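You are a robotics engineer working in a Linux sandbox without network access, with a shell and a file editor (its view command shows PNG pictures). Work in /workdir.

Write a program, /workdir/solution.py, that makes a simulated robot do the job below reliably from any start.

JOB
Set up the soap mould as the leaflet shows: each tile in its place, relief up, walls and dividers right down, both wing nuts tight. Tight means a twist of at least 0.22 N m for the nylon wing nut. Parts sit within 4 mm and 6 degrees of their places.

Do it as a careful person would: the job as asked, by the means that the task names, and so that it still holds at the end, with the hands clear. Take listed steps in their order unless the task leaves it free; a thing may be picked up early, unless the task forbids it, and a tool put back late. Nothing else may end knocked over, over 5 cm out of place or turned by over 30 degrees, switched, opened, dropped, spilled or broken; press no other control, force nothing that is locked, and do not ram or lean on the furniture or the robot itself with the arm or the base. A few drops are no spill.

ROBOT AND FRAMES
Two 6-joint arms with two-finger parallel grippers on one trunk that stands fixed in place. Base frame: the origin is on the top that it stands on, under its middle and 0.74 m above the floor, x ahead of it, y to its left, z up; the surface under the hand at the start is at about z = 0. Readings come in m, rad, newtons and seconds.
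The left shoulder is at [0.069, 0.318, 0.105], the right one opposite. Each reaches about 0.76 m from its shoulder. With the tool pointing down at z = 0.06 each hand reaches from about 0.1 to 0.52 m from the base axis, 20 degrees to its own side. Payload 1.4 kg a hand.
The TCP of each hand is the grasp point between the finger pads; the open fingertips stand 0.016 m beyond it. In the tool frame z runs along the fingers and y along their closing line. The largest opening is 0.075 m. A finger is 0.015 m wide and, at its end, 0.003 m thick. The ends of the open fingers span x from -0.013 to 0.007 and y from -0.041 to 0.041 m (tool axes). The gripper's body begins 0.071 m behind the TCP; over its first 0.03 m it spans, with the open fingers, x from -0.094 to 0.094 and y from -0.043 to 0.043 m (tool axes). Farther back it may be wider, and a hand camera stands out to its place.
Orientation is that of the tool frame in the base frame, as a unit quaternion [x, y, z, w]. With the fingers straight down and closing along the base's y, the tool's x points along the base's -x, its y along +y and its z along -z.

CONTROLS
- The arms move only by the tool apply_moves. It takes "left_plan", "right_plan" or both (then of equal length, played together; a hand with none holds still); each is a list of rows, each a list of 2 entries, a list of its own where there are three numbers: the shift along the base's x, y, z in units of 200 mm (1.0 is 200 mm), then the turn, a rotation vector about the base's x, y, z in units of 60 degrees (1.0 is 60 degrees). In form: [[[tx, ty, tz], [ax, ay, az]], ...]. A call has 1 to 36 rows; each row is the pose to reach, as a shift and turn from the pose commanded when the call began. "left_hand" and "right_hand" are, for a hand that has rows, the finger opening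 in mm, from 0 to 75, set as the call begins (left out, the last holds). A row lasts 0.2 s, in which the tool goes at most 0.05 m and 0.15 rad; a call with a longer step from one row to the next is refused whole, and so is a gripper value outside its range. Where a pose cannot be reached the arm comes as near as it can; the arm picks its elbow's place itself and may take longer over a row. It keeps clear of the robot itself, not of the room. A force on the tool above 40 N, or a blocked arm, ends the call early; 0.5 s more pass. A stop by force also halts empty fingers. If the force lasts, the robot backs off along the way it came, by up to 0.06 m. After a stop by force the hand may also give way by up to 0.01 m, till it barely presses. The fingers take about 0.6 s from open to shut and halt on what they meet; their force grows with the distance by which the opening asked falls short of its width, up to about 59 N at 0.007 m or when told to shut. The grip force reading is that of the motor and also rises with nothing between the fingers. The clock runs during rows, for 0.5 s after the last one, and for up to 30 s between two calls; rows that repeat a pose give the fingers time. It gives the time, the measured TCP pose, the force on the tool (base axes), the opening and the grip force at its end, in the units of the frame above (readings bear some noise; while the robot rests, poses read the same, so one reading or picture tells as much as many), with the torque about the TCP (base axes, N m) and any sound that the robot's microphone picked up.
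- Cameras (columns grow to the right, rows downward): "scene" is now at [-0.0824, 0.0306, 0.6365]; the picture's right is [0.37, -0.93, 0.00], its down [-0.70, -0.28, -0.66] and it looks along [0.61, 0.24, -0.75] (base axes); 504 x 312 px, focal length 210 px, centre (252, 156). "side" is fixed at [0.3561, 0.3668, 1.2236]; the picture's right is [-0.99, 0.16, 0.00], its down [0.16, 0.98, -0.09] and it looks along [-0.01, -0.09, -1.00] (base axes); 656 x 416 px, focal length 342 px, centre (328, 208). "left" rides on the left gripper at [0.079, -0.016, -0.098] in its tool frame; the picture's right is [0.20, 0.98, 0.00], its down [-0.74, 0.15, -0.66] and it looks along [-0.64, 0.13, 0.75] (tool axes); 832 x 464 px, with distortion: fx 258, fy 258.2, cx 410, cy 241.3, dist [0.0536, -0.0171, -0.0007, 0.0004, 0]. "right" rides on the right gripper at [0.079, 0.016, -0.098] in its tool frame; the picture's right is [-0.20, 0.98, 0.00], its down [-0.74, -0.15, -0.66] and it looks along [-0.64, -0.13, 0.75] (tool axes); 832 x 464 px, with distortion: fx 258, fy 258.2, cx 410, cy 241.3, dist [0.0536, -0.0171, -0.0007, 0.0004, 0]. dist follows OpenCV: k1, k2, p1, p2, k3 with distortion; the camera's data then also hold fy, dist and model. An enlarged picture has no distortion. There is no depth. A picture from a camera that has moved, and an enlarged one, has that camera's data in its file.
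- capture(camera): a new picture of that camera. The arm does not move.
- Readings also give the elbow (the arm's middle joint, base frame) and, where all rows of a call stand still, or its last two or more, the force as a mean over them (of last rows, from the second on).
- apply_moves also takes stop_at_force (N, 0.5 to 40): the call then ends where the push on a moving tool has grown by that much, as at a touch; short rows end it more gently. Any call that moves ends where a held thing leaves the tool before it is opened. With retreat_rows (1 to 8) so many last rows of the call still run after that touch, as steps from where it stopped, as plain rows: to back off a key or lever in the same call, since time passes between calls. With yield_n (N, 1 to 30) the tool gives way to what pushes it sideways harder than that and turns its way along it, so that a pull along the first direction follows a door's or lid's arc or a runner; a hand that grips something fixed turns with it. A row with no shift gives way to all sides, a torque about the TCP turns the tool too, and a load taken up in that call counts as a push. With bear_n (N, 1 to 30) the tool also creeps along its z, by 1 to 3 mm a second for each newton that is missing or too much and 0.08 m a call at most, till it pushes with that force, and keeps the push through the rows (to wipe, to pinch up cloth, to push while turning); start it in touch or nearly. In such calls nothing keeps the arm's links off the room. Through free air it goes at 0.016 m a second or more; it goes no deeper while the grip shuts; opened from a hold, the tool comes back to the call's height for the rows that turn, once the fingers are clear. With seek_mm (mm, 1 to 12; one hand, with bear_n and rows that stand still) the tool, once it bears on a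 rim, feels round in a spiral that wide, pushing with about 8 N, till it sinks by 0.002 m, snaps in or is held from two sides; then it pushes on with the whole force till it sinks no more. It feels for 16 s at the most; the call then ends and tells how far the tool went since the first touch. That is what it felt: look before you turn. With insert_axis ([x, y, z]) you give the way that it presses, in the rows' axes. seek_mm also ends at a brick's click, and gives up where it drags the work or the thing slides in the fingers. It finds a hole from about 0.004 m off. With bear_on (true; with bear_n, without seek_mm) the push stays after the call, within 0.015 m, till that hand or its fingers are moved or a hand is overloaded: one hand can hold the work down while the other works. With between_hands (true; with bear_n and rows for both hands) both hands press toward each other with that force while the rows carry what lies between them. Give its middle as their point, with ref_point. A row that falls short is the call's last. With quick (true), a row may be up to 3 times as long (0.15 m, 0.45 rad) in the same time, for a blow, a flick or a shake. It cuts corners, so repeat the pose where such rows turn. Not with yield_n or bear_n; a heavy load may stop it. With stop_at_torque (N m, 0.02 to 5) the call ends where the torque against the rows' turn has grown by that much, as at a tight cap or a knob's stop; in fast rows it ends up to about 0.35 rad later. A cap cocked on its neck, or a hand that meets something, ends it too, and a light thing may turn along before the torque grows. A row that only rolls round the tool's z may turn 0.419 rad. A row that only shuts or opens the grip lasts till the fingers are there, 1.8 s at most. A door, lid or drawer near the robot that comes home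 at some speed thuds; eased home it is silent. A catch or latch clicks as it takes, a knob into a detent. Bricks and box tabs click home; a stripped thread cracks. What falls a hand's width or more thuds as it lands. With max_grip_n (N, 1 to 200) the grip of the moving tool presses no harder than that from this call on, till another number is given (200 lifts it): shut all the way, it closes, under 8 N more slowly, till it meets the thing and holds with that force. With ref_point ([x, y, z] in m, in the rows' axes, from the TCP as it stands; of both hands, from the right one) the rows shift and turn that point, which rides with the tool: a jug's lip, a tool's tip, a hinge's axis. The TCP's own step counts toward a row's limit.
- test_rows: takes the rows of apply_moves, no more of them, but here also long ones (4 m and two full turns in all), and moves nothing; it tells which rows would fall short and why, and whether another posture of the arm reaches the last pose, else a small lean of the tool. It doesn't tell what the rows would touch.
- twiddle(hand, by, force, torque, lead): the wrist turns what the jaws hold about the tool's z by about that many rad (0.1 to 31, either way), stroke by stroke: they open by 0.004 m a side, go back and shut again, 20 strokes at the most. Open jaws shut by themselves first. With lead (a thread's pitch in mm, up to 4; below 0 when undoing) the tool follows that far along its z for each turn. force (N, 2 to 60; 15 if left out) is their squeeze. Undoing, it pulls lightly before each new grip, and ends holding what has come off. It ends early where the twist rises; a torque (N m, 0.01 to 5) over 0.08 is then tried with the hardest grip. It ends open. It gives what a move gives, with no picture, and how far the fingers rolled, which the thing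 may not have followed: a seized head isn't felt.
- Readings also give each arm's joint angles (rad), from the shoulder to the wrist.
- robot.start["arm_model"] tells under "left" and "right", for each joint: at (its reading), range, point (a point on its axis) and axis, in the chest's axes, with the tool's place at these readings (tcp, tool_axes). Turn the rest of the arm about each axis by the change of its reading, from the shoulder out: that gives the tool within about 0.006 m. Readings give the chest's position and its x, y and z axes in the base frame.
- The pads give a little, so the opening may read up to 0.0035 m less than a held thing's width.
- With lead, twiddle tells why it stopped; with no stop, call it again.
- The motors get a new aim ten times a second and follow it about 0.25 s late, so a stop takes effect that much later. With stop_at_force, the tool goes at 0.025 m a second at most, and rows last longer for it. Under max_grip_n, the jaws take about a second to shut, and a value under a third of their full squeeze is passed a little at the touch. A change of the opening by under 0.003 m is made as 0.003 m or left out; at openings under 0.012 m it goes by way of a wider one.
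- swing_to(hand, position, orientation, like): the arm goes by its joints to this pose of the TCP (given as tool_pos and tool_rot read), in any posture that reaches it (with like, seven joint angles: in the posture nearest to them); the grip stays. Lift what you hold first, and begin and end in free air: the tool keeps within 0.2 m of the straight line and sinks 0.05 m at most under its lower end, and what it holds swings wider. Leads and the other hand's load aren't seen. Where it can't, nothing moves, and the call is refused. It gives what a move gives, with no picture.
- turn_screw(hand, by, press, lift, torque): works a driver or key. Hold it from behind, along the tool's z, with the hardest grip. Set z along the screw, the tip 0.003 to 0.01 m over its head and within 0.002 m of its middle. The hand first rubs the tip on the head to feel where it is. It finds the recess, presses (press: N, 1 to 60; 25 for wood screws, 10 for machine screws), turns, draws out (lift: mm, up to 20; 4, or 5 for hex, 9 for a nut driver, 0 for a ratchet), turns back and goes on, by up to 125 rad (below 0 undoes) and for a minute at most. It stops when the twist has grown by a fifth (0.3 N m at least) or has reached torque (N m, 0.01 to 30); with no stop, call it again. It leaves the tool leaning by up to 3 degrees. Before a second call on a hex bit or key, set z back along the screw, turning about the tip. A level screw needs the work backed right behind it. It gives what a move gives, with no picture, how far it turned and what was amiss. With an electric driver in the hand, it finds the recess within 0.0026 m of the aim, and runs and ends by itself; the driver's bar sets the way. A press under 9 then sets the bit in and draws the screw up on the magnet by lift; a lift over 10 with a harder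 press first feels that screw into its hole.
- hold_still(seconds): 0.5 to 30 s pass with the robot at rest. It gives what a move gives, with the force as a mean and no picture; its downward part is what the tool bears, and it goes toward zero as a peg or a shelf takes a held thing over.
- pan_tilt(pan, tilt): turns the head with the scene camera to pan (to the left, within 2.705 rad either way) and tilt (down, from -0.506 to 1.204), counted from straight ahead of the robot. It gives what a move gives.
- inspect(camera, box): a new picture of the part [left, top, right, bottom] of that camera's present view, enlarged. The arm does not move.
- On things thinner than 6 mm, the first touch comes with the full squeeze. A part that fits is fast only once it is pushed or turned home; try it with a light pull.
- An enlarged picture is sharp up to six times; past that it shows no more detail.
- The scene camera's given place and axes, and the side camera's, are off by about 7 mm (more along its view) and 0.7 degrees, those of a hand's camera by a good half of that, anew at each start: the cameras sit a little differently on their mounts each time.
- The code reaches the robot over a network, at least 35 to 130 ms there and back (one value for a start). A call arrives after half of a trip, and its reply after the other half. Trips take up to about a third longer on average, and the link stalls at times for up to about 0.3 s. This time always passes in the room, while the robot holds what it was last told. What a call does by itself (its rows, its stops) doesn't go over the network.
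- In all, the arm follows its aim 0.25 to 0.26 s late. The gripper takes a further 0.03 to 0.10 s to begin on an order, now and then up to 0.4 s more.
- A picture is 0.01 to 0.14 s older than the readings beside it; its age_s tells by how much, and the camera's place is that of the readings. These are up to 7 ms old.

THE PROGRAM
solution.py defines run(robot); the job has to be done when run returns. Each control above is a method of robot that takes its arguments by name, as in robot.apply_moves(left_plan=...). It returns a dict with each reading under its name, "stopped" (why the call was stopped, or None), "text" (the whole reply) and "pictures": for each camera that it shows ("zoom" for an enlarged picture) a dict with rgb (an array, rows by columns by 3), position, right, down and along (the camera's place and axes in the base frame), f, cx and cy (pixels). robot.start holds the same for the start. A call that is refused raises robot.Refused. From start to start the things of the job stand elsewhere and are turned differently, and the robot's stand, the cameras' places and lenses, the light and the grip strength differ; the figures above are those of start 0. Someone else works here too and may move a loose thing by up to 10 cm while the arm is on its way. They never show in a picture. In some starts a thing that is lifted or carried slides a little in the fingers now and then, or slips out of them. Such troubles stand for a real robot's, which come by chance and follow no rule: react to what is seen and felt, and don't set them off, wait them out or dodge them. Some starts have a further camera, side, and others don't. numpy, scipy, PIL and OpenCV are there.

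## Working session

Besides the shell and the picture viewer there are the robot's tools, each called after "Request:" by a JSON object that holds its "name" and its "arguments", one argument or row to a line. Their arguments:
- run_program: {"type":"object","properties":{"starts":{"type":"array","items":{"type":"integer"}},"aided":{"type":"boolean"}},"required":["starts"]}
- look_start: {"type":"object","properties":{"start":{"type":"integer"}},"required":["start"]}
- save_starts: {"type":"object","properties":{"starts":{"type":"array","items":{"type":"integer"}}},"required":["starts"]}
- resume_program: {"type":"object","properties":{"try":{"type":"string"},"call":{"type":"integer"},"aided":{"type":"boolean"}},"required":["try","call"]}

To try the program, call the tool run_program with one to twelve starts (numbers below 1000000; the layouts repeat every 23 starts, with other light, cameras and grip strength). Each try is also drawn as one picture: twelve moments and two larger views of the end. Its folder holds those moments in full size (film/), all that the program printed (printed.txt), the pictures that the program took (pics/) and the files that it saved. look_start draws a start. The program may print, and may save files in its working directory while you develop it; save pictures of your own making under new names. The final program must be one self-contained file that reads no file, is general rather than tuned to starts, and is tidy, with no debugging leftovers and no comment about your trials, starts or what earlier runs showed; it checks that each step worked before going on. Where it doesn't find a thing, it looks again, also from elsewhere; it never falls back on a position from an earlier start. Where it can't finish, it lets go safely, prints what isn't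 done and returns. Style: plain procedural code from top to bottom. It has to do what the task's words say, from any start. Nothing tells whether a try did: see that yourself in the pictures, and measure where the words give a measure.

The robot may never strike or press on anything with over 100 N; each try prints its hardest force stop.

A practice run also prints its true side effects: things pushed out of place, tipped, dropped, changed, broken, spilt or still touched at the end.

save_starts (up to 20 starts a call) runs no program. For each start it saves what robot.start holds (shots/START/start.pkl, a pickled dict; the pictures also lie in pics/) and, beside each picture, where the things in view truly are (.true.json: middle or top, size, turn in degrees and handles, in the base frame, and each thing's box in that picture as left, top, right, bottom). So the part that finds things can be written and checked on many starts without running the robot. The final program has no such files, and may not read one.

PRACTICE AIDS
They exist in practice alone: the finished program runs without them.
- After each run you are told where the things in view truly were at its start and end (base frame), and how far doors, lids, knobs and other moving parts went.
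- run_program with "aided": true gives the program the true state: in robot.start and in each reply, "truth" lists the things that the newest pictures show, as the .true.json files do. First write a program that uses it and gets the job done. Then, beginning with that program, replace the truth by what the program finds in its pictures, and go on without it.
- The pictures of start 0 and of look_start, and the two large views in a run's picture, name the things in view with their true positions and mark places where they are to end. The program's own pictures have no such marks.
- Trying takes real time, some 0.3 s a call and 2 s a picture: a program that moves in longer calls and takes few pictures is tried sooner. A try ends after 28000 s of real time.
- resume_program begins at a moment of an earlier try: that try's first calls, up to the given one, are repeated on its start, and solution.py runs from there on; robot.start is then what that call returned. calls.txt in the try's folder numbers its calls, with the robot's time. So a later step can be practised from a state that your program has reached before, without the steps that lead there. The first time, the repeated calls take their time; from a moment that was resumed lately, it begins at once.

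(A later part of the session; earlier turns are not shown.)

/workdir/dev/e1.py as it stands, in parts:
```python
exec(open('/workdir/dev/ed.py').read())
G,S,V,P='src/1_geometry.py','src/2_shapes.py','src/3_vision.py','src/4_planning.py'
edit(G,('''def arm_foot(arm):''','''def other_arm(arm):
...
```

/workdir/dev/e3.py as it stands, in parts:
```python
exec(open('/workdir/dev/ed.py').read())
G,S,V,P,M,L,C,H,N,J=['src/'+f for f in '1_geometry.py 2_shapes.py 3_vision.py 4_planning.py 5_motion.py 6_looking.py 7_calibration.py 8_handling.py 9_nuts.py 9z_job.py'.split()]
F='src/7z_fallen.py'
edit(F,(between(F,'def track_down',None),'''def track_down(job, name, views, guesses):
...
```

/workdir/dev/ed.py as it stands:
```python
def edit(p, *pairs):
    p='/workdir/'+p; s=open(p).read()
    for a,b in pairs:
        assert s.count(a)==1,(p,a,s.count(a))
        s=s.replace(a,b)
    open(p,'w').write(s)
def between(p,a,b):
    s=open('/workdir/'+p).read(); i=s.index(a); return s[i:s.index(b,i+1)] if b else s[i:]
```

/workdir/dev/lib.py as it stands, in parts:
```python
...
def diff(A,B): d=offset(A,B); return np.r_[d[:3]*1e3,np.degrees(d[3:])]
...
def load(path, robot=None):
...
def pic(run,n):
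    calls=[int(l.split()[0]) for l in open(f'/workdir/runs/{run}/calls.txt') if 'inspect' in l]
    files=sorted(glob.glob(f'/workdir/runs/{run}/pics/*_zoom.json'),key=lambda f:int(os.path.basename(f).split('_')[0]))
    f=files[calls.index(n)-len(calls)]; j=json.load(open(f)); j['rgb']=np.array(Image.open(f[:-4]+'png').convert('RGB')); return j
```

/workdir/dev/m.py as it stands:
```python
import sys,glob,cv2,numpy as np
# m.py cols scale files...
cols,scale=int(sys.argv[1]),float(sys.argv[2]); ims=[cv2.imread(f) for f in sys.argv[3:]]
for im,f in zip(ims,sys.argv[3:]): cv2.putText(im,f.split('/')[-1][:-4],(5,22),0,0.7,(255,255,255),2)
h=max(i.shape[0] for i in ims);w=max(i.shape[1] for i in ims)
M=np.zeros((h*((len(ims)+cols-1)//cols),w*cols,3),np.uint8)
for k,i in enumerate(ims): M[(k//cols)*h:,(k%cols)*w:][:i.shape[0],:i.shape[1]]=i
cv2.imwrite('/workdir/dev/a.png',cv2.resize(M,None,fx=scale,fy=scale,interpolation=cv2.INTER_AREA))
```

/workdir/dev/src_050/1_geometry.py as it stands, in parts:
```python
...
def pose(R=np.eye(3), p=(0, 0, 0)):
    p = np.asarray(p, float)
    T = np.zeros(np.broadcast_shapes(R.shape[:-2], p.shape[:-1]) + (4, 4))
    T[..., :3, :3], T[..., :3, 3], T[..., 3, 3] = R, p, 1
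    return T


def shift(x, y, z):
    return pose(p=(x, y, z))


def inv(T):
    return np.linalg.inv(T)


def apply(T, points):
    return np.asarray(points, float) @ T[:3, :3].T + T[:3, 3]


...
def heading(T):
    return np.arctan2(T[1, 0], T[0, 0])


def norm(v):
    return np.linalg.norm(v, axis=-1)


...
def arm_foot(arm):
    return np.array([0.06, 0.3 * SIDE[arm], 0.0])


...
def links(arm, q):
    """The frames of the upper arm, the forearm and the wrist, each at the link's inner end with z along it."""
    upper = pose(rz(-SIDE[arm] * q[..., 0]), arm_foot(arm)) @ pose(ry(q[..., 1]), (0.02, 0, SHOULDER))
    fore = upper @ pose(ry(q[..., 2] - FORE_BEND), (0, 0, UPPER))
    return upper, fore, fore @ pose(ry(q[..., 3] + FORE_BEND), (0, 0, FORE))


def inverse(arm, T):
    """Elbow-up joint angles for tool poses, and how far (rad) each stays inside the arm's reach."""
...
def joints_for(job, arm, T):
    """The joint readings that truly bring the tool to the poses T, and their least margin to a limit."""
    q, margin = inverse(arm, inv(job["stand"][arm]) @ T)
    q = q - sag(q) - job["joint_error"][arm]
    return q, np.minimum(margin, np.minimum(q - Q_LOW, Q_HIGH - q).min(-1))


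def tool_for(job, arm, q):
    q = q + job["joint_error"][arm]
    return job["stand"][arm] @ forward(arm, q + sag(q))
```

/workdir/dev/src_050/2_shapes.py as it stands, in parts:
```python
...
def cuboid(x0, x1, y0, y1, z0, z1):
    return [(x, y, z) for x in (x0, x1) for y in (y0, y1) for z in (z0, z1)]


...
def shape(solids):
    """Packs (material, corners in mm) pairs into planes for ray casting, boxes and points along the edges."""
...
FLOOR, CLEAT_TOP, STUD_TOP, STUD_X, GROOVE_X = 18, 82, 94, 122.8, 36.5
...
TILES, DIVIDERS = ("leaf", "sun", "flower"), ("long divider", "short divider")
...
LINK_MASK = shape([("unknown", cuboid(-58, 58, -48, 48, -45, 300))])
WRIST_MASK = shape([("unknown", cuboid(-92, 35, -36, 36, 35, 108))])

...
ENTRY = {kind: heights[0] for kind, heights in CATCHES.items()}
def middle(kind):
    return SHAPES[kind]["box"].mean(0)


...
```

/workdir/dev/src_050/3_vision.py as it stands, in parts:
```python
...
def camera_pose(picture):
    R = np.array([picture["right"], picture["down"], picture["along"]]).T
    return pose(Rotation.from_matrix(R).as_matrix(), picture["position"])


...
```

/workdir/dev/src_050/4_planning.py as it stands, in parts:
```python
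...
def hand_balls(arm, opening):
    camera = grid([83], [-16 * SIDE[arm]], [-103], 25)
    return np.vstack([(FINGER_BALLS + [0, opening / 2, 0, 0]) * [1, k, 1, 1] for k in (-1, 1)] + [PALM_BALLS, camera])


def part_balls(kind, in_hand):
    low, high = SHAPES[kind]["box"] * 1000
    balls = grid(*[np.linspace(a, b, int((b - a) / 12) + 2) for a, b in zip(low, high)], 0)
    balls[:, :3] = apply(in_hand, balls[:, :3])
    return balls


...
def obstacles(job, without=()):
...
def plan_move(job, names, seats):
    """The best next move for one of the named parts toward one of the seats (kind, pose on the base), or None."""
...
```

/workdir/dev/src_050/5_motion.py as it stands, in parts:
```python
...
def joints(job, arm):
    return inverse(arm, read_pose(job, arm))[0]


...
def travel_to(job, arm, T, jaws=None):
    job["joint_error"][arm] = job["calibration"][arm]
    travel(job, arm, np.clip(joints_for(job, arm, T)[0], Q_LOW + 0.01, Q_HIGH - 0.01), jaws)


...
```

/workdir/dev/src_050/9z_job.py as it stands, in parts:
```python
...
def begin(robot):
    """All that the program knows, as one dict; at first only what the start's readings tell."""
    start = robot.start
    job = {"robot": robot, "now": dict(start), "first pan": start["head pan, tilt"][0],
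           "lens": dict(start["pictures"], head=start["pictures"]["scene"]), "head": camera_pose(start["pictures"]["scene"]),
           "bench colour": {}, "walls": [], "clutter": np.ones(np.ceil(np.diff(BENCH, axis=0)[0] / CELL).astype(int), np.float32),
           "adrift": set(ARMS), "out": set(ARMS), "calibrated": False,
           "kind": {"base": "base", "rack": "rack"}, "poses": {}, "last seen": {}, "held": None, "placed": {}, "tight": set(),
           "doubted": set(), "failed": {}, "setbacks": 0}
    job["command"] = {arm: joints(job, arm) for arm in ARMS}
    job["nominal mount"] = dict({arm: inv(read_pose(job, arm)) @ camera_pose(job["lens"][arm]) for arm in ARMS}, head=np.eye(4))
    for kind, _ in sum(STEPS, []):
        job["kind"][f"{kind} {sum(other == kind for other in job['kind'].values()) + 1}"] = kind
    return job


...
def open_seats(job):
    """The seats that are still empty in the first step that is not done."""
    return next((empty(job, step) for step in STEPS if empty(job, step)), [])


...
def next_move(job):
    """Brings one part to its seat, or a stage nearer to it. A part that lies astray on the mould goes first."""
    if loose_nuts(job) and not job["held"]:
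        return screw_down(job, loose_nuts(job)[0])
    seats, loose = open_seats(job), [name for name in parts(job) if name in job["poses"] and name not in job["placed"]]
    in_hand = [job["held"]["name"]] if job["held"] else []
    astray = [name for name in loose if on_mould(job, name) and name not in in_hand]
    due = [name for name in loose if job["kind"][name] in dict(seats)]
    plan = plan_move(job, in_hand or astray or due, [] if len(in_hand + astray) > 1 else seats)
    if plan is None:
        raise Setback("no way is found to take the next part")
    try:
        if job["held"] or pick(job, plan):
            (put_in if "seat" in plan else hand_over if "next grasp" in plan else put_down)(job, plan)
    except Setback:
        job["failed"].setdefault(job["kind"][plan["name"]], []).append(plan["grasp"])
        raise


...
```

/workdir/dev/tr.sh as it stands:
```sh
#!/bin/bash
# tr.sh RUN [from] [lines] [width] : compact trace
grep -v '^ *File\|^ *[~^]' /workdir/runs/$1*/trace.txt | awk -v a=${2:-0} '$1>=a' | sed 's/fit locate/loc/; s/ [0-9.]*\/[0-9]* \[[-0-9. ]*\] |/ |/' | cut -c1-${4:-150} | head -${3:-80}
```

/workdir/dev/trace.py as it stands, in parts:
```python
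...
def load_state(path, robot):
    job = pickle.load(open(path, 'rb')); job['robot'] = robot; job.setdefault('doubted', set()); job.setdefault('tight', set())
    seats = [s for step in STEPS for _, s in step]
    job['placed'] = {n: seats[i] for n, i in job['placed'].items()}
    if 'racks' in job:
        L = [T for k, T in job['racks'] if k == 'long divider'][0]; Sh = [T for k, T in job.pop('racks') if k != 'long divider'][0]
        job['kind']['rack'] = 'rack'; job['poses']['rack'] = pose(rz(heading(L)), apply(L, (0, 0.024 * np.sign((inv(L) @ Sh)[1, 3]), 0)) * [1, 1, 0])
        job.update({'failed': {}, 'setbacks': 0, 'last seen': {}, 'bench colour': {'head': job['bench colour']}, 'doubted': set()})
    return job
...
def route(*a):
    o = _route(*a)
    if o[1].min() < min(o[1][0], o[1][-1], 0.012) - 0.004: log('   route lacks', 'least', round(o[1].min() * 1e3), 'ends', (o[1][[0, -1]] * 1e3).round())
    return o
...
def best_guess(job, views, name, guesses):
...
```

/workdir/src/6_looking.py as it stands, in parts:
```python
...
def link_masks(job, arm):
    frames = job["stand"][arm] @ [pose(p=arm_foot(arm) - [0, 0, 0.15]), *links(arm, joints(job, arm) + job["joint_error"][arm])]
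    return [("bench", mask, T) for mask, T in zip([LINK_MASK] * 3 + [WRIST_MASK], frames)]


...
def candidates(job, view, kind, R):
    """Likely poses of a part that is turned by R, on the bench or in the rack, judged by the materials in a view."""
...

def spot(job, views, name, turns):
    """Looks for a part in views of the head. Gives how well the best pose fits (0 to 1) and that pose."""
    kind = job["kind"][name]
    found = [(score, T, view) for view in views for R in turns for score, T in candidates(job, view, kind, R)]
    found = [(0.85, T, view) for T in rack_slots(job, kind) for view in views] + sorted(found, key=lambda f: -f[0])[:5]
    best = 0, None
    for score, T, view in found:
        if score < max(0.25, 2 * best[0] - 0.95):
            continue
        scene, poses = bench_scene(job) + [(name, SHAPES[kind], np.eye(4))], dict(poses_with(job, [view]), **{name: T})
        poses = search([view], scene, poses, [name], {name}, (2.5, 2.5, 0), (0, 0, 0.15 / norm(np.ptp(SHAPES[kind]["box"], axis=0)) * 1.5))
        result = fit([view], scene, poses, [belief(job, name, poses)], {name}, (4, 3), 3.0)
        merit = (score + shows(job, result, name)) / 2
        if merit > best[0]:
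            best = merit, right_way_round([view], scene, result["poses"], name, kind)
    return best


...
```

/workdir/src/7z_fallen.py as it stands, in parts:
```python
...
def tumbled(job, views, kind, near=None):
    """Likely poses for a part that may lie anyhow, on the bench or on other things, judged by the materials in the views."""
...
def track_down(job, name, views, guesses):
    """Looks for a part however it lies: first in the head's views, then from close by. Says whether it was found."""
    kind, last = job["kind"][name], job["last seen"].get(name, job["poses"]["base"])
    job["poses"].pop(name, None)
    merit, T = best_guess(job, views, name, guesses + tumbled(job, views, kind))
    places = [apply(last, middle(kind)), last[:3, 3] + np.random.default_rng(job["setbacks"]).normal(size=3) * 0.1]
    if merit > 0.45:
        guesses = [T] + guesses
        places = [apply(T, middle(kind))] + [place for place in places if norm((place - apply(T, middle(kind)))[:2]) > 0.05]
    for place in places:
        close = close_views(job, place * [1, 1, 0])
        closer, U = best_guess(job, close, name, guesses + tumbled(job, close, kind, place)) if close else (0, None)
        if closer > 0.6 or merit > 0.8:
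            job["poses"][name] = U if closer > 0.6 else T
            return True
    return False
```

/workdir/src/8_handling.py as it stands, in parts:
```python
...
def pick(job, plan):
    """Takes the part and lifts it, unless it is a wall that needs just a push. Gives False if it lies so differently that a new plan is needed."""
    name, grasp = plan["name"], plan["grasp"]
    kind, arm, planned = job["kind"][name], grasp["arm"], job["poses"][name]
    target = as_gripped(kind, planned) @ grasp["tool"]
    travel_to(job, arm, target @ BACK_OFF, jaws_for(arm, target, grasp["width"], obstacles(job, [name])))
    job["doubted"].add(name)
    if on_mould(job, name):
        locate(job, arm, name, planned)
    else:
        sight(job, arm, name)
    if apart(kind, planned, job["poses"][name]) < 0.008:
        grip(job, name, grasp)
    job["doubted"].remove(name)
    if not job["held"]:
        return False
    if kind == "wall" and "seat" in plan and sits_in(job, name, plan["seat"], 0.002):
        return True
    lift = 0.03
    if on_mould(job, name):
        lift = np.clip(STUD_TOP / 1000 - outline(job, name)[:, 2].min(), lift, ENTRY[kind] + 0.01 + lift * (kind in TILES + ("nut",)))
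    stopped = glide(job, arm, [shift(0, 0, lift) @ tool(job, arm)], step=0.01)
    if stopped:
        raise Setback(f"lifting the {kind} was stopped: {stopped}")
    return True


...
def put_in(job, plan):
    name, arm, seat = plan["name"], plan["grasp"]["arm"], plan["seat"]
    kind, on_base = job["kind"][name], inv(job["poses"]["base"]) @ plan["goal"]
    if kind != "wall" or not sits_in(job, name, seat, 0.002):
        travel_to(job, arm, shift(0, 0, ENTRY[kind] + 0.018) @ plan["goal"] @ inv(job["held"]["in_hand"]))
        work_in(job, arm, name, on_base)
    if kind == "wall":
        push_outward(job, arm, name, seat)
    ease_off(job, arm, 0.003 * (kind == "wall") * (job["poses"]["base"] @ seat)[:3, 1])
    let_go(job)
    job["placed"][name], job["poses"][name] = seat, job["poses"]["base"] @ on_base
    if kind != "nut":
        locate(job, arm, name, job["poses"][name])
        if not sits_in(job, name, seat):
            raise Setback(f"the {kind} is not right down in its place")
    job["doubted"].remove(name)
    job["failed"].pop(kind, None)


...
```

View /workdir/dev/a.png

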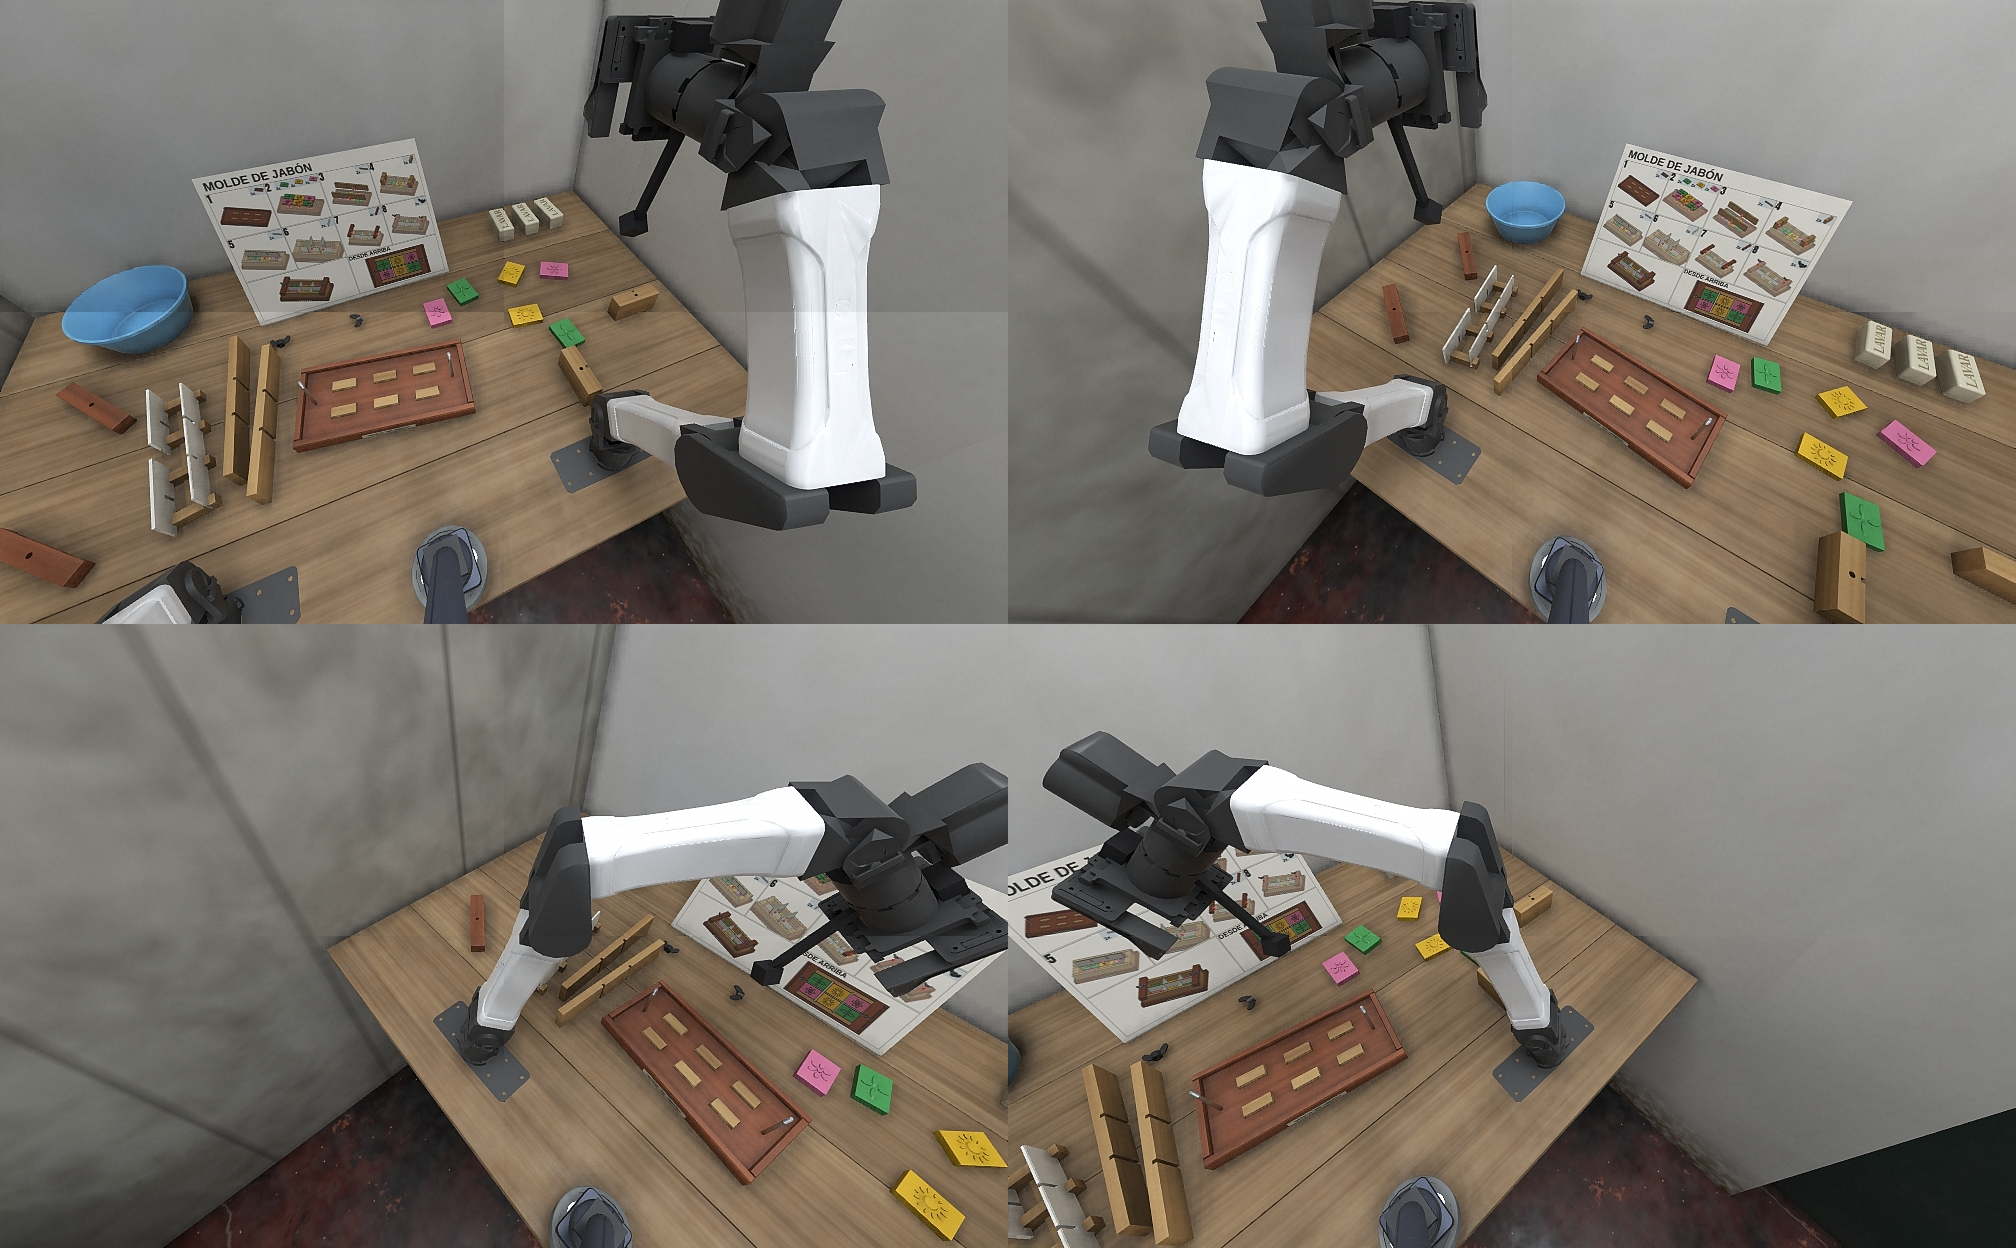

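```bash
cd /workdir; cat > /tmp/e.py <<'EOF'
exec(open('/workdir/dev/ed.py').read())
edit('src/2_shapes.py',
('''WRIST_MASK = ''','''FOOT_MASK = shape([("unknown", cuboid(-58, 58, -48, 48, 0, 150)), ("unknown", cuboid(-48, 48, -112, 112, 0, 6))])
WRIST_MASK = '''))
edit('src/6_looking.py',
('''[pose(p=arm_foot(arm) - [0, 0, 0.15]), *links(arm, joints(job, arm) + job["joint_error"][arm])]
    return [("bench", mask, T) for mask, T in zip([LINK_MASK] * 3 + [WRIST_MASK], frames)]''',
'''[pose(p=arm_foot(arm)), *links(arm, joints(job, arm) + job["joint_error"][arm])]
    return [("bench", mask, T) for mask, T in zip([FOOT_MASK, LINK_MASK, LINK_MASK, WRIST_MASK], frames)]'''),
('''def spot(job, views, name, turns):''','''def rule_out(job, kind, T):
    job["in vain"].append((kind, apply(T, middle(kind)), job["setbacks"]))


def ruled_out(job, kind, T):
    """Whether a part of this kind has lately been sought in vain at that place."""
    return any(kind == other and norm(apply(T, middle(kind)) - place) < 0.025 and job["setbacks"] < when + 3 for other, place, when in job["in vain"])


def spot(job, views, name, turns):'''),
('''for score, T in candidates(job, view, kind, R)]''','''for score, T in candidates(job, view, kind, R) if not ruled_out(job, kind, T)]'''))
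edit('src/7z_fallen.py',
('''best_guess(job, views, name, guesses + tumbled(job, views, kind))''','''best_guess(job, views, name, [T for T in guesses + tumbled(job, views, kind) if not ruled_out(job, kind, T)])'''),
('''            return True
    return False''','''            return True
    if merit > 0.45:
        rule_out(job, kind, T)
    return False'''))
edit('src/9z_job.py',
('''"doubted": set(), "failed": {},''','''"doubted": set(), "in vain": [], "failed": {},'''),
('''    if plan is None:
        raise''','''    if plan is None:
        for name in [] if in_hand else astray or due:
            job["doubted"].add(name)
            if job["unplanned"]: pass
        raise'''))
EOF
python - <<'EOF'
s=open('/tmp/e.py').read()
s=s.replace('''            job["doubted"].add(name)
            if job["unplanned"]: pass
''','''            job["doubted"].add(name)
            rule_out(job, job["kind"][name], job["poses"][name])
''')
exec(s)
EOF
sed -i "s/job.setdefault('tight', set())/job.setdefault('tight', set()); job.setdefault('in vain', [])/" dev/lib.py dev/trace.py
sed -i "s/'least',/'nuts',[(job['poses'][n][:2,3]*1e3).astype(int).tolist()+[round(float(M[n]),2)] for n in M if 'nut' in n and n in job['poses']],'least',/" dev/s1.py
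python dev/s1.py 052_start106; grep -h '^27 survey.*nut' runs/05*/trace.txt runs/04[45]*/trace.txt | sed 's/.*nut 1/nut 1/'
```

```text
052_start106 24s div [0.8  0.86 0.85] [0.55 0.92 0.53 0.82] nuts [[512, 205, 0.88], [526, 41, 0.85]] least ['long divider 1 0.80', 'short divider 2 0.85'] [ 692 -636] []
nut 1:0.89[478 -22 7] nut 2:0.86[493 250 7]
nut 1:0.87[516 -115 7] nut 2:0.87[523 31 7]
nut 1:0.88[398 144 7] nut 2:0.84[485 217 7]
nut 1:0.89[513 205 7] nut 2:0.86[526 41 7]
nut 1:0.91[487 176 7] nut 2:0.90[460 126 7]
nut 1:0.92[418 60 7] nut 2:0.90[416 -59 7]
nut 1:0.89[478 -22 7] nut 2:0.85[493 250 7]
nut 1:0.86[515 -114 8] nut 2:0.85[523 32 7]
nut 1:0.88[397 145 7] nut 2:0.84[485 218 8]
nut 1:0.88[513 205 7] nut 2:0.77[102 205 7]
nut 1:0.91[460 125 7] nut 2:0.91[486 175 7]
nut 1:0.92[418 60 7] nut 2:0.90[415 -58 7]
nut 1:0.86[519 137 7] nut 2:0.82[485 309 7]
nut 1:0.88[499 43 7] nut 2:0.80[445 159 7]
nut 1:0.83[473 177 7] nut 2:0.79[488 277 7]
nut 1:0.79[479 -32 7] nut 2:0.82[509 89 7]
nut 1:0.83[416 127 7] nut 2:0.73[432 -118 7]
nut 1:0.87[466 282 7] nut 2:0.89[453 180 7]
nut 1:0.88[505 -40 8] nut 2:0.87[483 -106 8]
nut 1:0.95[433 -35 7] nut 2:0.92[418 49 7]
nut 1:0.91[508 -216 7] nut 2:0.89[510 -37 7]
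nut 1:0.94[504 70 7] nut 2:0.91[505 -38 7]
nut 1:0.85[491 10 7] nut 2:0.00None
nut 1:0.88[499 180 7] nut 2:0.85[519 300 8]
```

```bash
cd /workdir; cat dev/stat.py | head -40; bash dev/tr.sh 052_start108 190 34 200
```

```text
import sys,re,glob
# stat.py RUNGLOB : one line per run: for each move kind(arm) tries[s scrubs] final misfit
for d in sorted(glob.glob('/workdir/runs/'+sys.argv[1]+'*')):
    out=[];cur=None
    for l in open(d+'/trace.txt'):
        w=l.split()
        if len(w)<2: continue
        if w[1]=='plan_move':
            m=re.match(r'\d+ plan_move (\w+)(?: (divider))? \d (\w)\w+ g\w+ (\w+)',l)
            cur=dict(n=(m[1][:4]+m[3].upper()+dict(seat='',bench='>',rough='~',hand='=')[m[4]]) if m else 'NONE',s=0,u=0,f='',c=w[0]); out.append(cur)
        elif cur:
            if w[1]=='scrub': cur['s']+=1
            if w[1]=='line_up': cur['u']+=1
            if w[1]=='misfit': cur['f']=re.search(r'\[(.*?)\]',l)[1].replace(' ','/')
            if w[1]=='turn_nut': cur['t']=cur.get('t',0)+1; cur['f']=f"t{cur['t']}:{w[3]}"
            if w[1]=='!!!!': cur['f']+=f" !{w[0]}:{' '.join(w[2:])[4:28]}!"
        if w[1]=='end': out.append(dict(n='end',s=0,u=0,f=' '.join(w[2:]),c=w[0]))
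    print(d.split('/')[-1],' '.join(f"{c['n']}{'s'*c['s']}{'u'*(c['u']-2-c.get('t',0))}({c['f']})" for c in out))
192 loc x1 right | leaf 1 0.94/251 [0.3 0.2 0.1 0.1 -0.1 0.4]
192 misfit leaf [0.6 0.3] [0.3 0.2 0.1 0.1 -0.1 0.4]
192 ==== next_move t=346 real=336 placed=5 438MB
192 plan_move flower 2 right g549 seat cost 4.5 [246 108 18]
194 marks right flower 2 1 [0.0, -0.24]
194 fit sight x1 right | flower 2 0.85/212 [-1.2 -1.4 0.1 0.1 -0.1 -0.3]
199 line_up [0.5 0.1 0.2 0.2 -0.1 -0.1] F[-2 0 1] lag[1 4 -5]
202 set_jaws right 0.0 -> 45.9 52.1 at [604.5 -258.9 19.4] F[-4 1 0] lag[0 2 -8]
206 loc x4 right | base 0.96/946 [-4.9 -5.1 -0.3 -0.4 0.3 -0.2] | flower 2 0.89/137 [-1.1 0.2 7.2 0. -1.2 0. ]
206 misfit flower [44.5 80.6] [40.4 -15.6 73.4 -4.2 -10.1 0.4]
208 line_up SETBACK the right hand meets something while lining up
208 !!!! the right hand meets something while lining up
208 ==== take_stock t=381 real=362 placed=5 438MB
220 fit find_group x1 head | base 0.95/1485 [2.5 4.3 0. -0.1 0. 0.2] | sun 1 0.55/179 [-0.1 -2.2 0.8 0.2 -0.1 -2. ] | leaf 1 0.94/170 [0.5 -0.2 0.1 -0.1 0.1 0.1]
220 find_group base 0.915432411959738
220 out_of_place []
220 out_of_place []
220 survey 2 views 
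220 out_of_place []
220 ==== next_move t=393 real=378 placed=5 438MB
220 plan_move flower 2 right g549 seat cost 2.4 [244 108 17]
223 loc x4 right | sun 1 0.65/198 [0. -2. 0.7 -1.4 -0.5 -2.6] | flower 2 0.58/173 [-7.6 -0.4 1.9 0.7 -18.8 0.8]
223 misfit flower [7.4 43.7] [4.6 -3. 33. -0.9 -18.4 -2. ]
226 line_up [-0.6 0.6 0.9 0. -0.2 0.2] F[2 2 1] lag[1 -1 -7]
227 lower [-0.2 -0.6 4.8 -0.1 0. 0.2] z 48.9 F[1 2 6] lag[1 0 -11]
227 misfit flower [0.8 2.9] [-0.7 0.2 2.8 0. 0.1 0.2]
229 set_jaws right 53.0 -> 53.0 0.1 at [244.4 98.6 49.7] F[0 -1 0] lag[0 0 0]
232 loc x1 right | flower 2 0.90/267 [-0.2 0. 0. -0.1 0.1 0. ]
232 misfit flower [0.2 0.1] [-0.2 0. 0. -0.1 0.1 0. ]
232 ==== next_move t=415 real=396 placed=6 438MB
232 plan_move wall 2 left g122 seat cost 1.1 [328 30 17]
235 fit sight x1 left | wall 2 0.85/234 [0.3 -0.2 0. 0. -0.1 -0.1]
237 line_up [0.4 -0.8 -0.3 -0.1 0.2 0.1] F[0 -1 1] lag[-2 1 -4]
239 set_jaws left 0.0 -> 13.6 52.0 at [330.1 224.9 39.9] F[-1 1 2] lag[0 1 -3]
```

```bash
cd /workdir; python dev/m.py 1 0.9 runs/052_start108/fit_0206_locate.jpg runs/052_start108/fit_0223_locate.jpg; grep -E '^(20[0-9]|210) ' runs/052_start108/calls.txt
```

```text
200 362.4 s apply_moves
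201 363.2 s apply_moves
202 364.8 s apply_moves
203 366.2 s apply_moves
204 374.0 s apply_moves
205 374.1 s inspect
206 374.2 s inspect
207 378.7 s apply_moves
208 380.9 s apply_moves
209 385.2 s apply_moves
210 389.6 s apply_moves
```

View /workdir/dev/a.png

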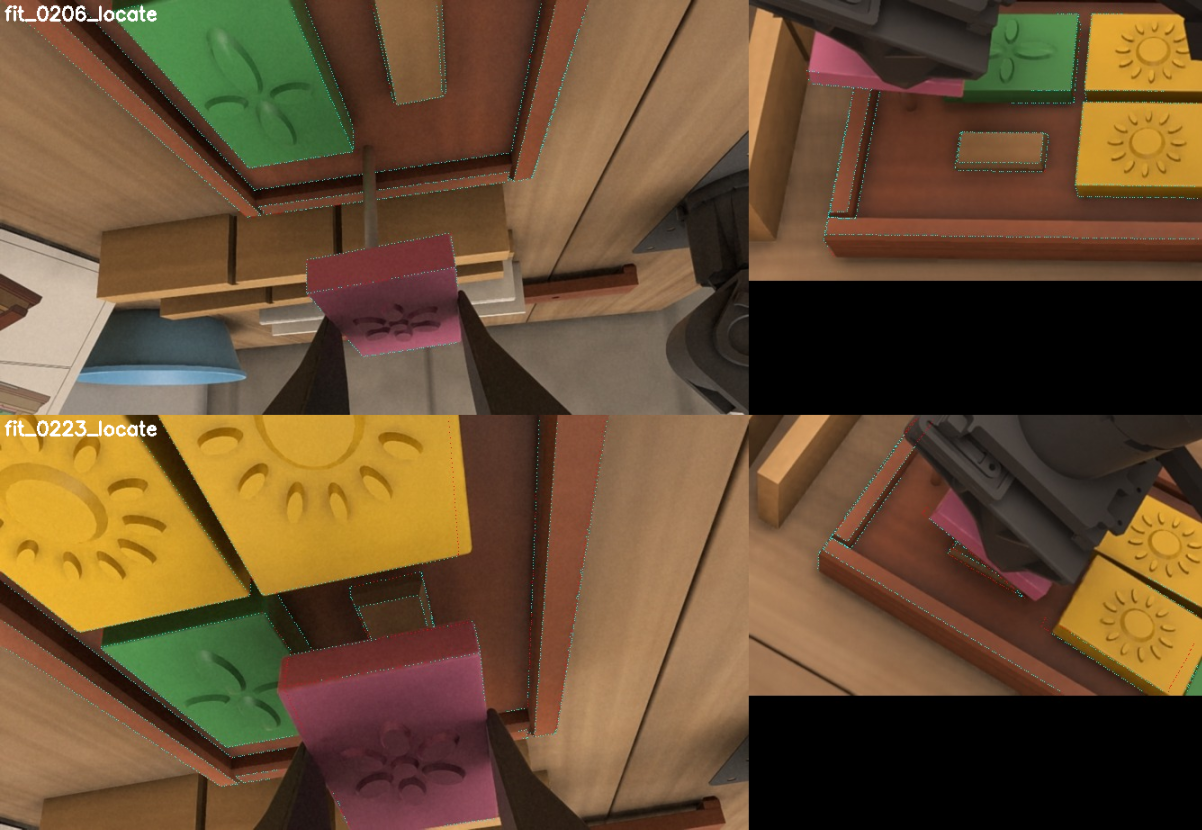

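```bash
cd /workdir; cat > dev/q2.py <<'EOF'
exec(open('/workdir/dev/lib.py').read())
run='052_start108'; job=load(f'runs/{run}/state_0192.pkl'); arm='right'
plan=plan_move(job,['flower 2'],open_seats(job)); print(plan['cost'],plan['grasp']['index'],plan['goal'][:3,3],np.degrees(heading(plan['goal'])))
g=plan['grasp']; print(g['tool'])
T=shift(0,0,0.024)@plan['goal']@g['tool']
q,m=joints_for(job,arm,T); print('target q',q,m,T[:3,3]*1e3)
p=pic(run,205); R=camera_pose(p)@inv(job['nominal mount'][arm]); qa=inverse(arm,R)[0]; print('actual q',qa,tool_for(job,arm,qa)[:3,3]*1e3, 'diff',diff(tool_for(job,arm,qa),T))
start=joints_for(job,arm,shift(0,0,0.03)@job['poses']['flower 2']@g['tool'])[0]; print('start',start)
balls=np.vstack([hand_balls(arm,0.046),part_balls('flower',inv(g['tool']))]); around=obstacles(job,['flower 2'])
path,room=route(job,arm,start,q,balls,around)
for a,r in list(zip(path,room))[::5]+[(path[-1],room[-1])]: print(a,(tool_for(job,arm,a)[:3,3]*1e3).astype(int),round(r*1e3))
j2=load(f'runs/{run}/state_0208.pkl'); print(j2['command'][arm],joints(j2,arm),j2['now']['text'])
print(job['poses']['base'][:3,3],apply(job['poses']['base'],[STUD_X/1000,0,0.094]))
EOF
python dev/q2.py
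```

```text
4.498210099159924 549 [0.25 0.11 0.02] 87.4352029473041
[[-0.87  0.    0.5  -0.01]
 [ 0.    1.    0.    0.  ]
 [-0.5   0.   -0.87  0.02]
 [ 0.    0.    0.    1.  ]]
target q [ 1.13  0.38  1.65  0.49  1.38 -0.33] 1.0497820299951677 [246.7  101.67  62.97]
actual q [ 1.13  0.35  1.58  0.44  1.39 -0.34] [258.39 127.16 100.4 ] diff [11.69 25.49 37.43  7.02 -3.3   0.22]
start [ 0.01  0.85  0.9   0.92  1.16 -0.87]
[ 0.01  0.85  0.9   0.92  1.16 -0.87] [ 606 -257   50] 30
[ 0.01  0.94  0.53  1.19  1.17 -0.87] [ 606 -257  100] 40
[ 0.01  0.92  0.4   1.34  1.17 -0.87] [ 588 -257  139] 40
[ 0.02  0.84  0.4   1.42  1.17 -0.87] [ 566 -258  171] 40
[ 0.05  0.79  0.41  1.45  1.17 -0.85] [ 550 -243  189] 40
[ 0.23  0.75  0.46  1.42  1.21 -0.77] [ 528 -167  197] 21
[ 0.4   0.71  0.52  1.39  1.24 -0.68] [494 -96 205] 40
[ 0.57  0.66  0.57  1.36  1.28 -0.6 ] [448 -33 212] 40
[ 0.75  0.62  0.62  1.33  1.31 -0.52] [393  20 219] 40
[ 0.92  0.57  0.67  1.3   1.34 -0.43] [330  64 225] 40
[ 1.1   0.53  0.72  1.27  1.38 -0.35] [261  96 231] 40
[ 1.13  0.43  1.01  1.08  1.38 -0.33] [246 101 202] 40
[ 1.13  0.37  1.3   0.84  1.38 -0.33] [246 101 152] 40
[ 1.13  0.36  1.52  0.64  1.38 -0.33] [246 101 102] 13
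[ 1.13  0.38  1.65  0.49  1.38 -0.33] [246 101  62] 13
[ 1.13  0.49  1.73  0.58  1.38 -0.32] [ 1.13  0.39  1.68  0.5   1.37 -0.32] time: 380.9
left_tool_pos: [0.2917, 0.348, 0.4626]
left_tool_rot: [-0.074, 0.749, 0.067, 0.655]
left_force: [-0.5, 0.3, 0.5]
left_wrist_torque: [0.04, 0.0, -0.03]
left_opening: 0.0745
left_finger_force: 0.0
left_joint angles: [-0.209, -0.597, 0.0, 1.389, 0.909, 1.562, -0.005]
left_elbow: [-0.0659, 0.273, 0.3231]
right_tool_pos: [0.2367, 0.1256, 0.0605]
right_tool_rot: [-0.657, 0.692, 0.201, 0.221]
right_force: [-0.6, -2.4, 17.4]
right_wrist_torque: [-0.27, -0.09, -0.01]
right_opening: 0.0459
right_finger_force: 51.6
right_joint angles: [1.133, 0.393, 0.0, 1.676, 0.497, 1.365, -0.325]
right_elbow: [0.1109, -0.1901, 0.349]
right joints allow a turn about the tool's z of: [2.443, -1.745]
chest position: [0.0001, -0.0001, 0.1049]
chest axes: [[1.0, 0.0, 0.0002], [0.0, 1.0, 0.0001], [-0.0002, -0.0001, 1.0]]
head pan, tilt: [-0.031, 1.018]
[ 0.27  0.03 -0.  ] [0.28 0.16 0.09]
```

```bash
cd /workdir; cat > /tmp/e.py <<'EOF'
exec(open('/workdir/dev/ed.py').read())
edit('src/8_handling.py',
('''        travel_to(job, arm, shift(0, 0, ENTRY[kind] + 0.018) @ plan["goal"] @ inv(job["held"]["in_hand"]))
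''','''        clear_of_studs = shift(-0.1 * seat[0, 3] * (kind in TILES), 0, ENTRY[kind] + (0.032 if kind == "long divider" else 0.018))
        travel_to(job, arm, job["poses"]["base"] @ clear_of_studs @ on_base @ inv(job["held"]["in_hand"]))
'''))
EOF
python /tmp/e.py; bash dev/tr.sh 052_start107 128 50 170
```

```text
130 loc x1 right | leaf 2 0.98/175 [0. 0.1 0. -0.4 0.1 -0.3]
130 misfit leaf [1.9 26.2] [-0.1 1.5 26. 0.3 0.2 -0.6]
132 line_up [0.6 0.4 -0.4 -0.1 -0.2 0.1] F[0 0 1] lag[-2 1 -5]
136 lower [-0.2 -0.1 1.4 -0.1 -0.2 0.2] z 36.1 F[1 0 6] lag[-1 2 -12]
136 misfit leaf [0.3 -0.5] [0.1 0.1 -0.6 0. 0.2 0.2]
138 set_jaws right 51.3 -> 51.4 0.0 at [313.9 63.2 36.8] F[1 0 0] lag[-1 1 0]
141 loc x1 right | leaf 2 0.91/241 [0.1 -0.1 -0.2 0.4 0. 0.4]
141 misfit leaf [0.5 0. ] [0.1 -0.1 -0.2 0.4 0. 0.4]
141 ==== next_move t=272 real=279 placed=3 435MB
141 plan_move sun 2 right g555 seat cost 3.3 [258 134 18]
144 marks right sun 2 1 [0.0, -0.31]
144 marks right sun 2 1 [0.0, -0.27]
144 marks right sun 2 1 [0.0, -0.34]
144 fit sight x3 right | sun 2 0.20/184 [0.3 0. 0. 0. 0. -1.8]
144 sight SETBACK the sun is not where it was seen
144 !!!! the sun is not where it was seen
144 ==== take_stock t=285 real=289 placed=3 435MB
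157 fit find_group x1 head | leaf 2 0.89/141 [-0.5 -0.3 0.3 0.1 0. 0.4]
157 find_group base 0.9225431162413211
157 out_of_place []
157 out_of_place ['block 2']
157 survey 2 views sun 2:0.95[592 -204 0] block 2:0.84[210 -88 0]
157 marks head sun 2 0 [0.22, 0.0]
157 marks head sun 2 -1 [0.19, 0.0]
157 marks head sun 2 0 [0.61, 0.0]
157 best_guess sun 2 head 7 0.95 [592 -203 0] up[0. 0. 100.] yaw -178 1s
157 fit guess_head x22 
161 marks right sun 2 1 [0.0, -0.01]
161 marks right sun 2 -1 [0.04, 0.0]
161 marks right sun 2 1 [0.0, -0.03]
161 marks right sun 2 -1 [0.02, 0.0]
161 marks right sun 2 -1 [0.03, 0.0]
161 marks right sun 2 -1 [0.04, 0.0]
161 marks right sun 2 1 [0.0, -0.35]
161 marks right sun 2 -1 [0.46, 0.0]
161 marks right sun 2 -1 [0.46, 0.0]
161 marks right sun 2 -1 [0.44, 0.0]
161 marks right sun 2 -1 [0.68, 0.0]
161 marks right sun 2 -1 [0.04, 0.0]
161 marks right sun 2 -1 [0.53, 0.0]
161 marks right sun 2 -1 [0.68, 0.0]
161 marks right sun 2 -1 [0.25, 0.0]
161 marks right sun 2 1 [0.0, -0.03]
161 best_guess sun 2 right 8 0.48 [591 -203 0] up[0. 0. 100.] yaw -178 2s
161 fit guess_right x18 
161 best_guess block 2 head 5 0.98 [210 -87 0] up[0. 0. 100.] yaw -111 1s
161 fit guess_head x10 
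165 best_guess block 2 right 8 0.96 [210 -87 0] up[0. 0. 100.] yaw -110 2s
165 fit guess_right x18 
165 out_of_place []
```

```bash
cd /workdir; grep -n 'plan_move wall\|plan_move nut' runs/052_start103/trace.txt; bash dev/tr.sh 052_start103 232 75 150
```

```text
171:225 plan_move wall 1 left g236 seat cost 1.2 [394 17 18]
212:320 plan_move wall 2 left g130 seat cost 1.3 [283 61 17]
405:608 plan_move nut 1 right g33 bench cost 9.8 [289 -474 7]
414:625 plan_move nut 1 right g41 seat cost 5.2 [292 -74 87]
509:820 plan_move nut 2 right gNone rough cost 3.6 [318 -190 7]
512:822 plan_move nut 2 right gNone rough cost 3.1 [378 -191 7]
531:855 plan_move nut 2 right g89 seat cost 5.2 [384 153 87]
235 loc x2 left | wall 1 0.69/466 [0.7 -0.1 -0.8 0.3 0.2 0.4]
235 misfit wall [4.6 24. ] [-4.5 -0.8 21.3 -1.9 1. -0.1]
237 line_up [-0.2 -0.2 0.2 0. -0.2 -0.3] F[2 -2 -1] lag[-1 -3 8]
242 lower [-0.8 0.4 0.9 -0.2 -0.1 0. ] z 57.3 F[-2 3 -1] lag[1 -3 0]
245 loc x1 left | wall 1 0.92/329 [-0.1 -0.2 0.1 0.3 0. -0.1]
245 misfit wall [1. -0.4] [0.6 -0.7 -0.9 -0.2 -0.2 0.1]
247 lower [3.9 -4. 9.5 -1. -1.3 0.2] z 66.1 F[0 -1 5] lag[-1 0 -12]
250 loc x1 left | wall 1 0.77/450 [0.3 0.4 -0.1 -0.6 0.4 0. ]
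250 misfit wall [9.7 9.4] [3.3 8.6 8.4 2.1 -0.3 0.2]
256 line_up [0.1 0. 0.4 0.2 0.3 0. ] F[2 -2 0] lag[1 0 6]
260 lower [-1.1 0.6 1.7 -0.1 -0.2 -0.1] z 58.2 F[1 -2 7] lag[3 -2 -3]
263 loc x1 left | wall 1 0.84/326 [-0.1 -0.1 0.2 0.1 -0.1 0. ]
263 misfit wall [1.4 -0.6] [-0.1 -1.1 -1. -0.1 -0.2 -0.1]
266 loc x1 left | wall 1 0.86/323 [0. -0.2 0.1 0.2 0. 0. ]
269 lower [3.3 -1.1 9.3 -0.4 -1. 0.1] z 65.8 F[2 -2 8] lag[3 -2 -14]
272 loc x2 left | wall 1 0.69/459 [0. 0.2 -0.1 -0.3 0. 0.1]
272 misfit wall [6.1 8.7] [0.5 5.9 8. 1. -0.2 -0.1]
279 line_up [0.4 0.2 -2.2 0.2 0. 0.1] F[2 -1 1] lag[0 -1 7]
285 lower [-0.2 0. 1.6 -0.3 -0.2 0. ] z 58.1 F[1 0 4] lag[1 -1 -7]
288 loc x1 left | wall 1 0.85/321 [0. -0.1 0. 0.2 0. -0.1]
288 misfit wall [0.6 -0.8] [-0.1 -0.1 -1.2 0. -0.1 0.2]
291 loc x1 left | wall 1 0.87/316 [0. 0. 0. 0.1 0. 0. ]
293 lower [7.4 -5. 10. -1.1 -1.6 0.2] z 66.3 F[1 -3 6] lag[-2 3 -10]
296 loc x1 left | wall 1 0.79/456 [0.2 0.2 -0.1 -0.4 0.3 0.1]
296 misfit wall [13.7 9.2] [2.6 13.4 8.3 2.5 -0.3 0. ]
302 line_up [0.4 0.8 -2.7 0.1 0.1 -0.1] F[0 0 0] lag[1 -1 8]
308 lower [-0.1 0.2 1.3 -0.2 -0.2 0. ] z 57.8 F[1 -2 7] lag[2 0 -5]
311 loc x1 left | wall 1 0.87/322 [0. -0.2 0. 0.2 0.1 -0.1]
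311 misfit wall [0.5 -0.7] [0.1 -0.4 -1.1 -0.2 -0.2 -0.1]
314 loc x1 left | wall 1 0.86/319 [0. 0. 0. 0.1 0. 0. ]
314 push_outward None
316 set_jaws left 30.2 -> 30.6 0.0 at [395.2 16.2 58.9] F[-2 2 -1] lag[1 0 -1]
320 loc x1 left | wall 1 0.88/524 [-0.3 -0.3 -0.8 0.3 0.1 -0.1]
320 misfit wall [0.8 -0.5] [0.3 0.3 -0.8 -0.3 -0.1 -0.1]
320 ==== next_move t=496 real=473 placed=7 427MB
320 plan_move wall 2 left g130 seat cost 1.3 [283 61 17]
322 fit sight x1 left | wall 2 0.90/209 [-0.2 -0.3 0. 0. 0. -0.1]
323 line_up [-0.5 -0.5 -1.4 0. 0.7 0. ] F[3 -1 1] lag[0 2 2]
325 set_jaws left 0.0 -> 13.5 53.5 at [351.1 237.8 40.9] F[2 -1 0] lag[0 1 2]
325 misfit wall [312.7 -18.1] [186.5 7.2 -18.1 0. 0. -69. ]
326 misfit wall [312.8 5.6] [186.8 8.6 4.1 0.6 0.4 -68.7]
330 loc x1 left | base 0.76/276 [-3.2 0.6 0. -0.1 -0.1 -0.1] | flower 1 0.83/164 [0. -2.2 0.2 0.8 0.3 0. ] | wall 2 0.85/319 [0.2 -0.4 -1.3 0.7 0. 0.4
330 misfit wall [6.9 35.3] [4.8 -4.7 33.9 -0.6 -0.5 0.1]
333 line_up [-0.3 -0.6 -0.6 0. 0. 0.1] F[0 0 0] lag[-2 -2 -1]
334 lower [-0.8 -1. 11.4 -0.2 -0.1 0.2] z 66.9 F[1 1 10] lag[-1 -2 -13]
337 loc x1 left | wall 2 0.80/328 [-0.4 -0.3 0. 0.2 -0.7 0.1]
337 misfit wall [2.3 11.2] [-1.6 1. 10.6 -0.2 -0.2 0.1]
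338 scrub z 63.8 F[0 0 1] lag[0 6 -8]
339 lower [-1.6 -8.4 7.5 -2.7 0.6 0.1] z 63.0 F[1 0 8] lag[0 10 -16]
342 loc x1 left | wall 2 0.82/335 [-0.9 0.1 0.1 -0.1 -1.4 0.1]
342 misfit wall [12.1 11.6] [-11.9 -1.2 7.2 -0.1 1.8 0.1]
346 line_up [-0.1 0.3 -1.2 0.2 -0.1 0. ] F[0 -1 -1] lag[1 0 3]
348 lower [0. -3.9 9.5 -1.8 -0.3 -0.1] z 65.0 F[-1 -1 4] lag[1 6 -11]
351 loc x1 left | wall 2 0.79/329 [0. -0.2 -0.1 0.2 0. 0.1]
351 misfit wall [5.8 11.5] [-5. -2.1 7.5 -1.1 1.6 -0.3]
352 scrub z 60.7 F[-1 2 2] lag[1 4 -6]
353 lower [-0.4 -2.2 4.7 -1.3 -0.3 -0.1] z 60.3 F[-1 2 4] lag[1 5 -11]
356 loc x1 left | wall 2 0.76/261 [-0.8 0.2 0. -0.3 -1.2 -0.2]
356 misfit wall [2.4 2.8] [-0.6 -1.6 2.3 -0.4 -0.2 0.3]
360 lower [1.6 0. 1.7 -0.7 -0.9 0.4] z 60.6 F[-1 2 4] lag[-8 2 -6]
363 loc x1 left | wall 2 0.75/265 [-0.1 0.2 0. -0.2 -0.1 0. ]
369 lower [1.8 0. 0.8 -0.4 -0.6 0.3] z 60.1 F[-2 1 3] lag[-11 4 -9]
372 loc x1 left | wall 2 0.75/265 [0. 0.2 0. -0.2 -0.1 0. ]
377 lower [1.3 -1.3 1. -0.5 -0.8 0.1] z 60.3 F[0 2 2] lag[-12 7 -9]
380 loc x1 left | wall 2 0.78/264 [-0.2 0.2 0.1 -0.2 -0.3 0. ]
380 push_outward None
382 set_jaws left 32.0 -> 31.5 0.0 at [280.9 66.9 61.6] F[1 -2 1] lag[-4 2 0]
386 loc x1 left | wall 2 0.82/279 [0.2 -0.9 1.2 0.8 0.4 0.3]
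386 misfit wall [2.5 2.3] [0.2 -0.9 1.2 0.8 0.4 0.3]
386 ==== next_move t=572 real=562 placed=8 427MB
386 plan_move block 1 right g529 seat cost 1.3 [289 -73 17]
389 fit sight x1 right | block 1 0.95/235 [0.5 -0.1 0. 0. 0.1 0. ]
391 line_up [0.9 -0.5 0.3 0.2 0.2 0.1] F[0 0 0] lag[-2 -1 -3]
393 set_jaws right 0.0 -> 29.7 54.1 at [224.4 -364. 40.2] F[1 1 3] lag[-1 -1 -3]
397 loc x1 right | base 0.93/618 [3.2 -0.3 0. 0. 0. 0.3] | block 1 0.71/168 [0.4 0. -0.3 -0.1 0.1 -0.1]
```

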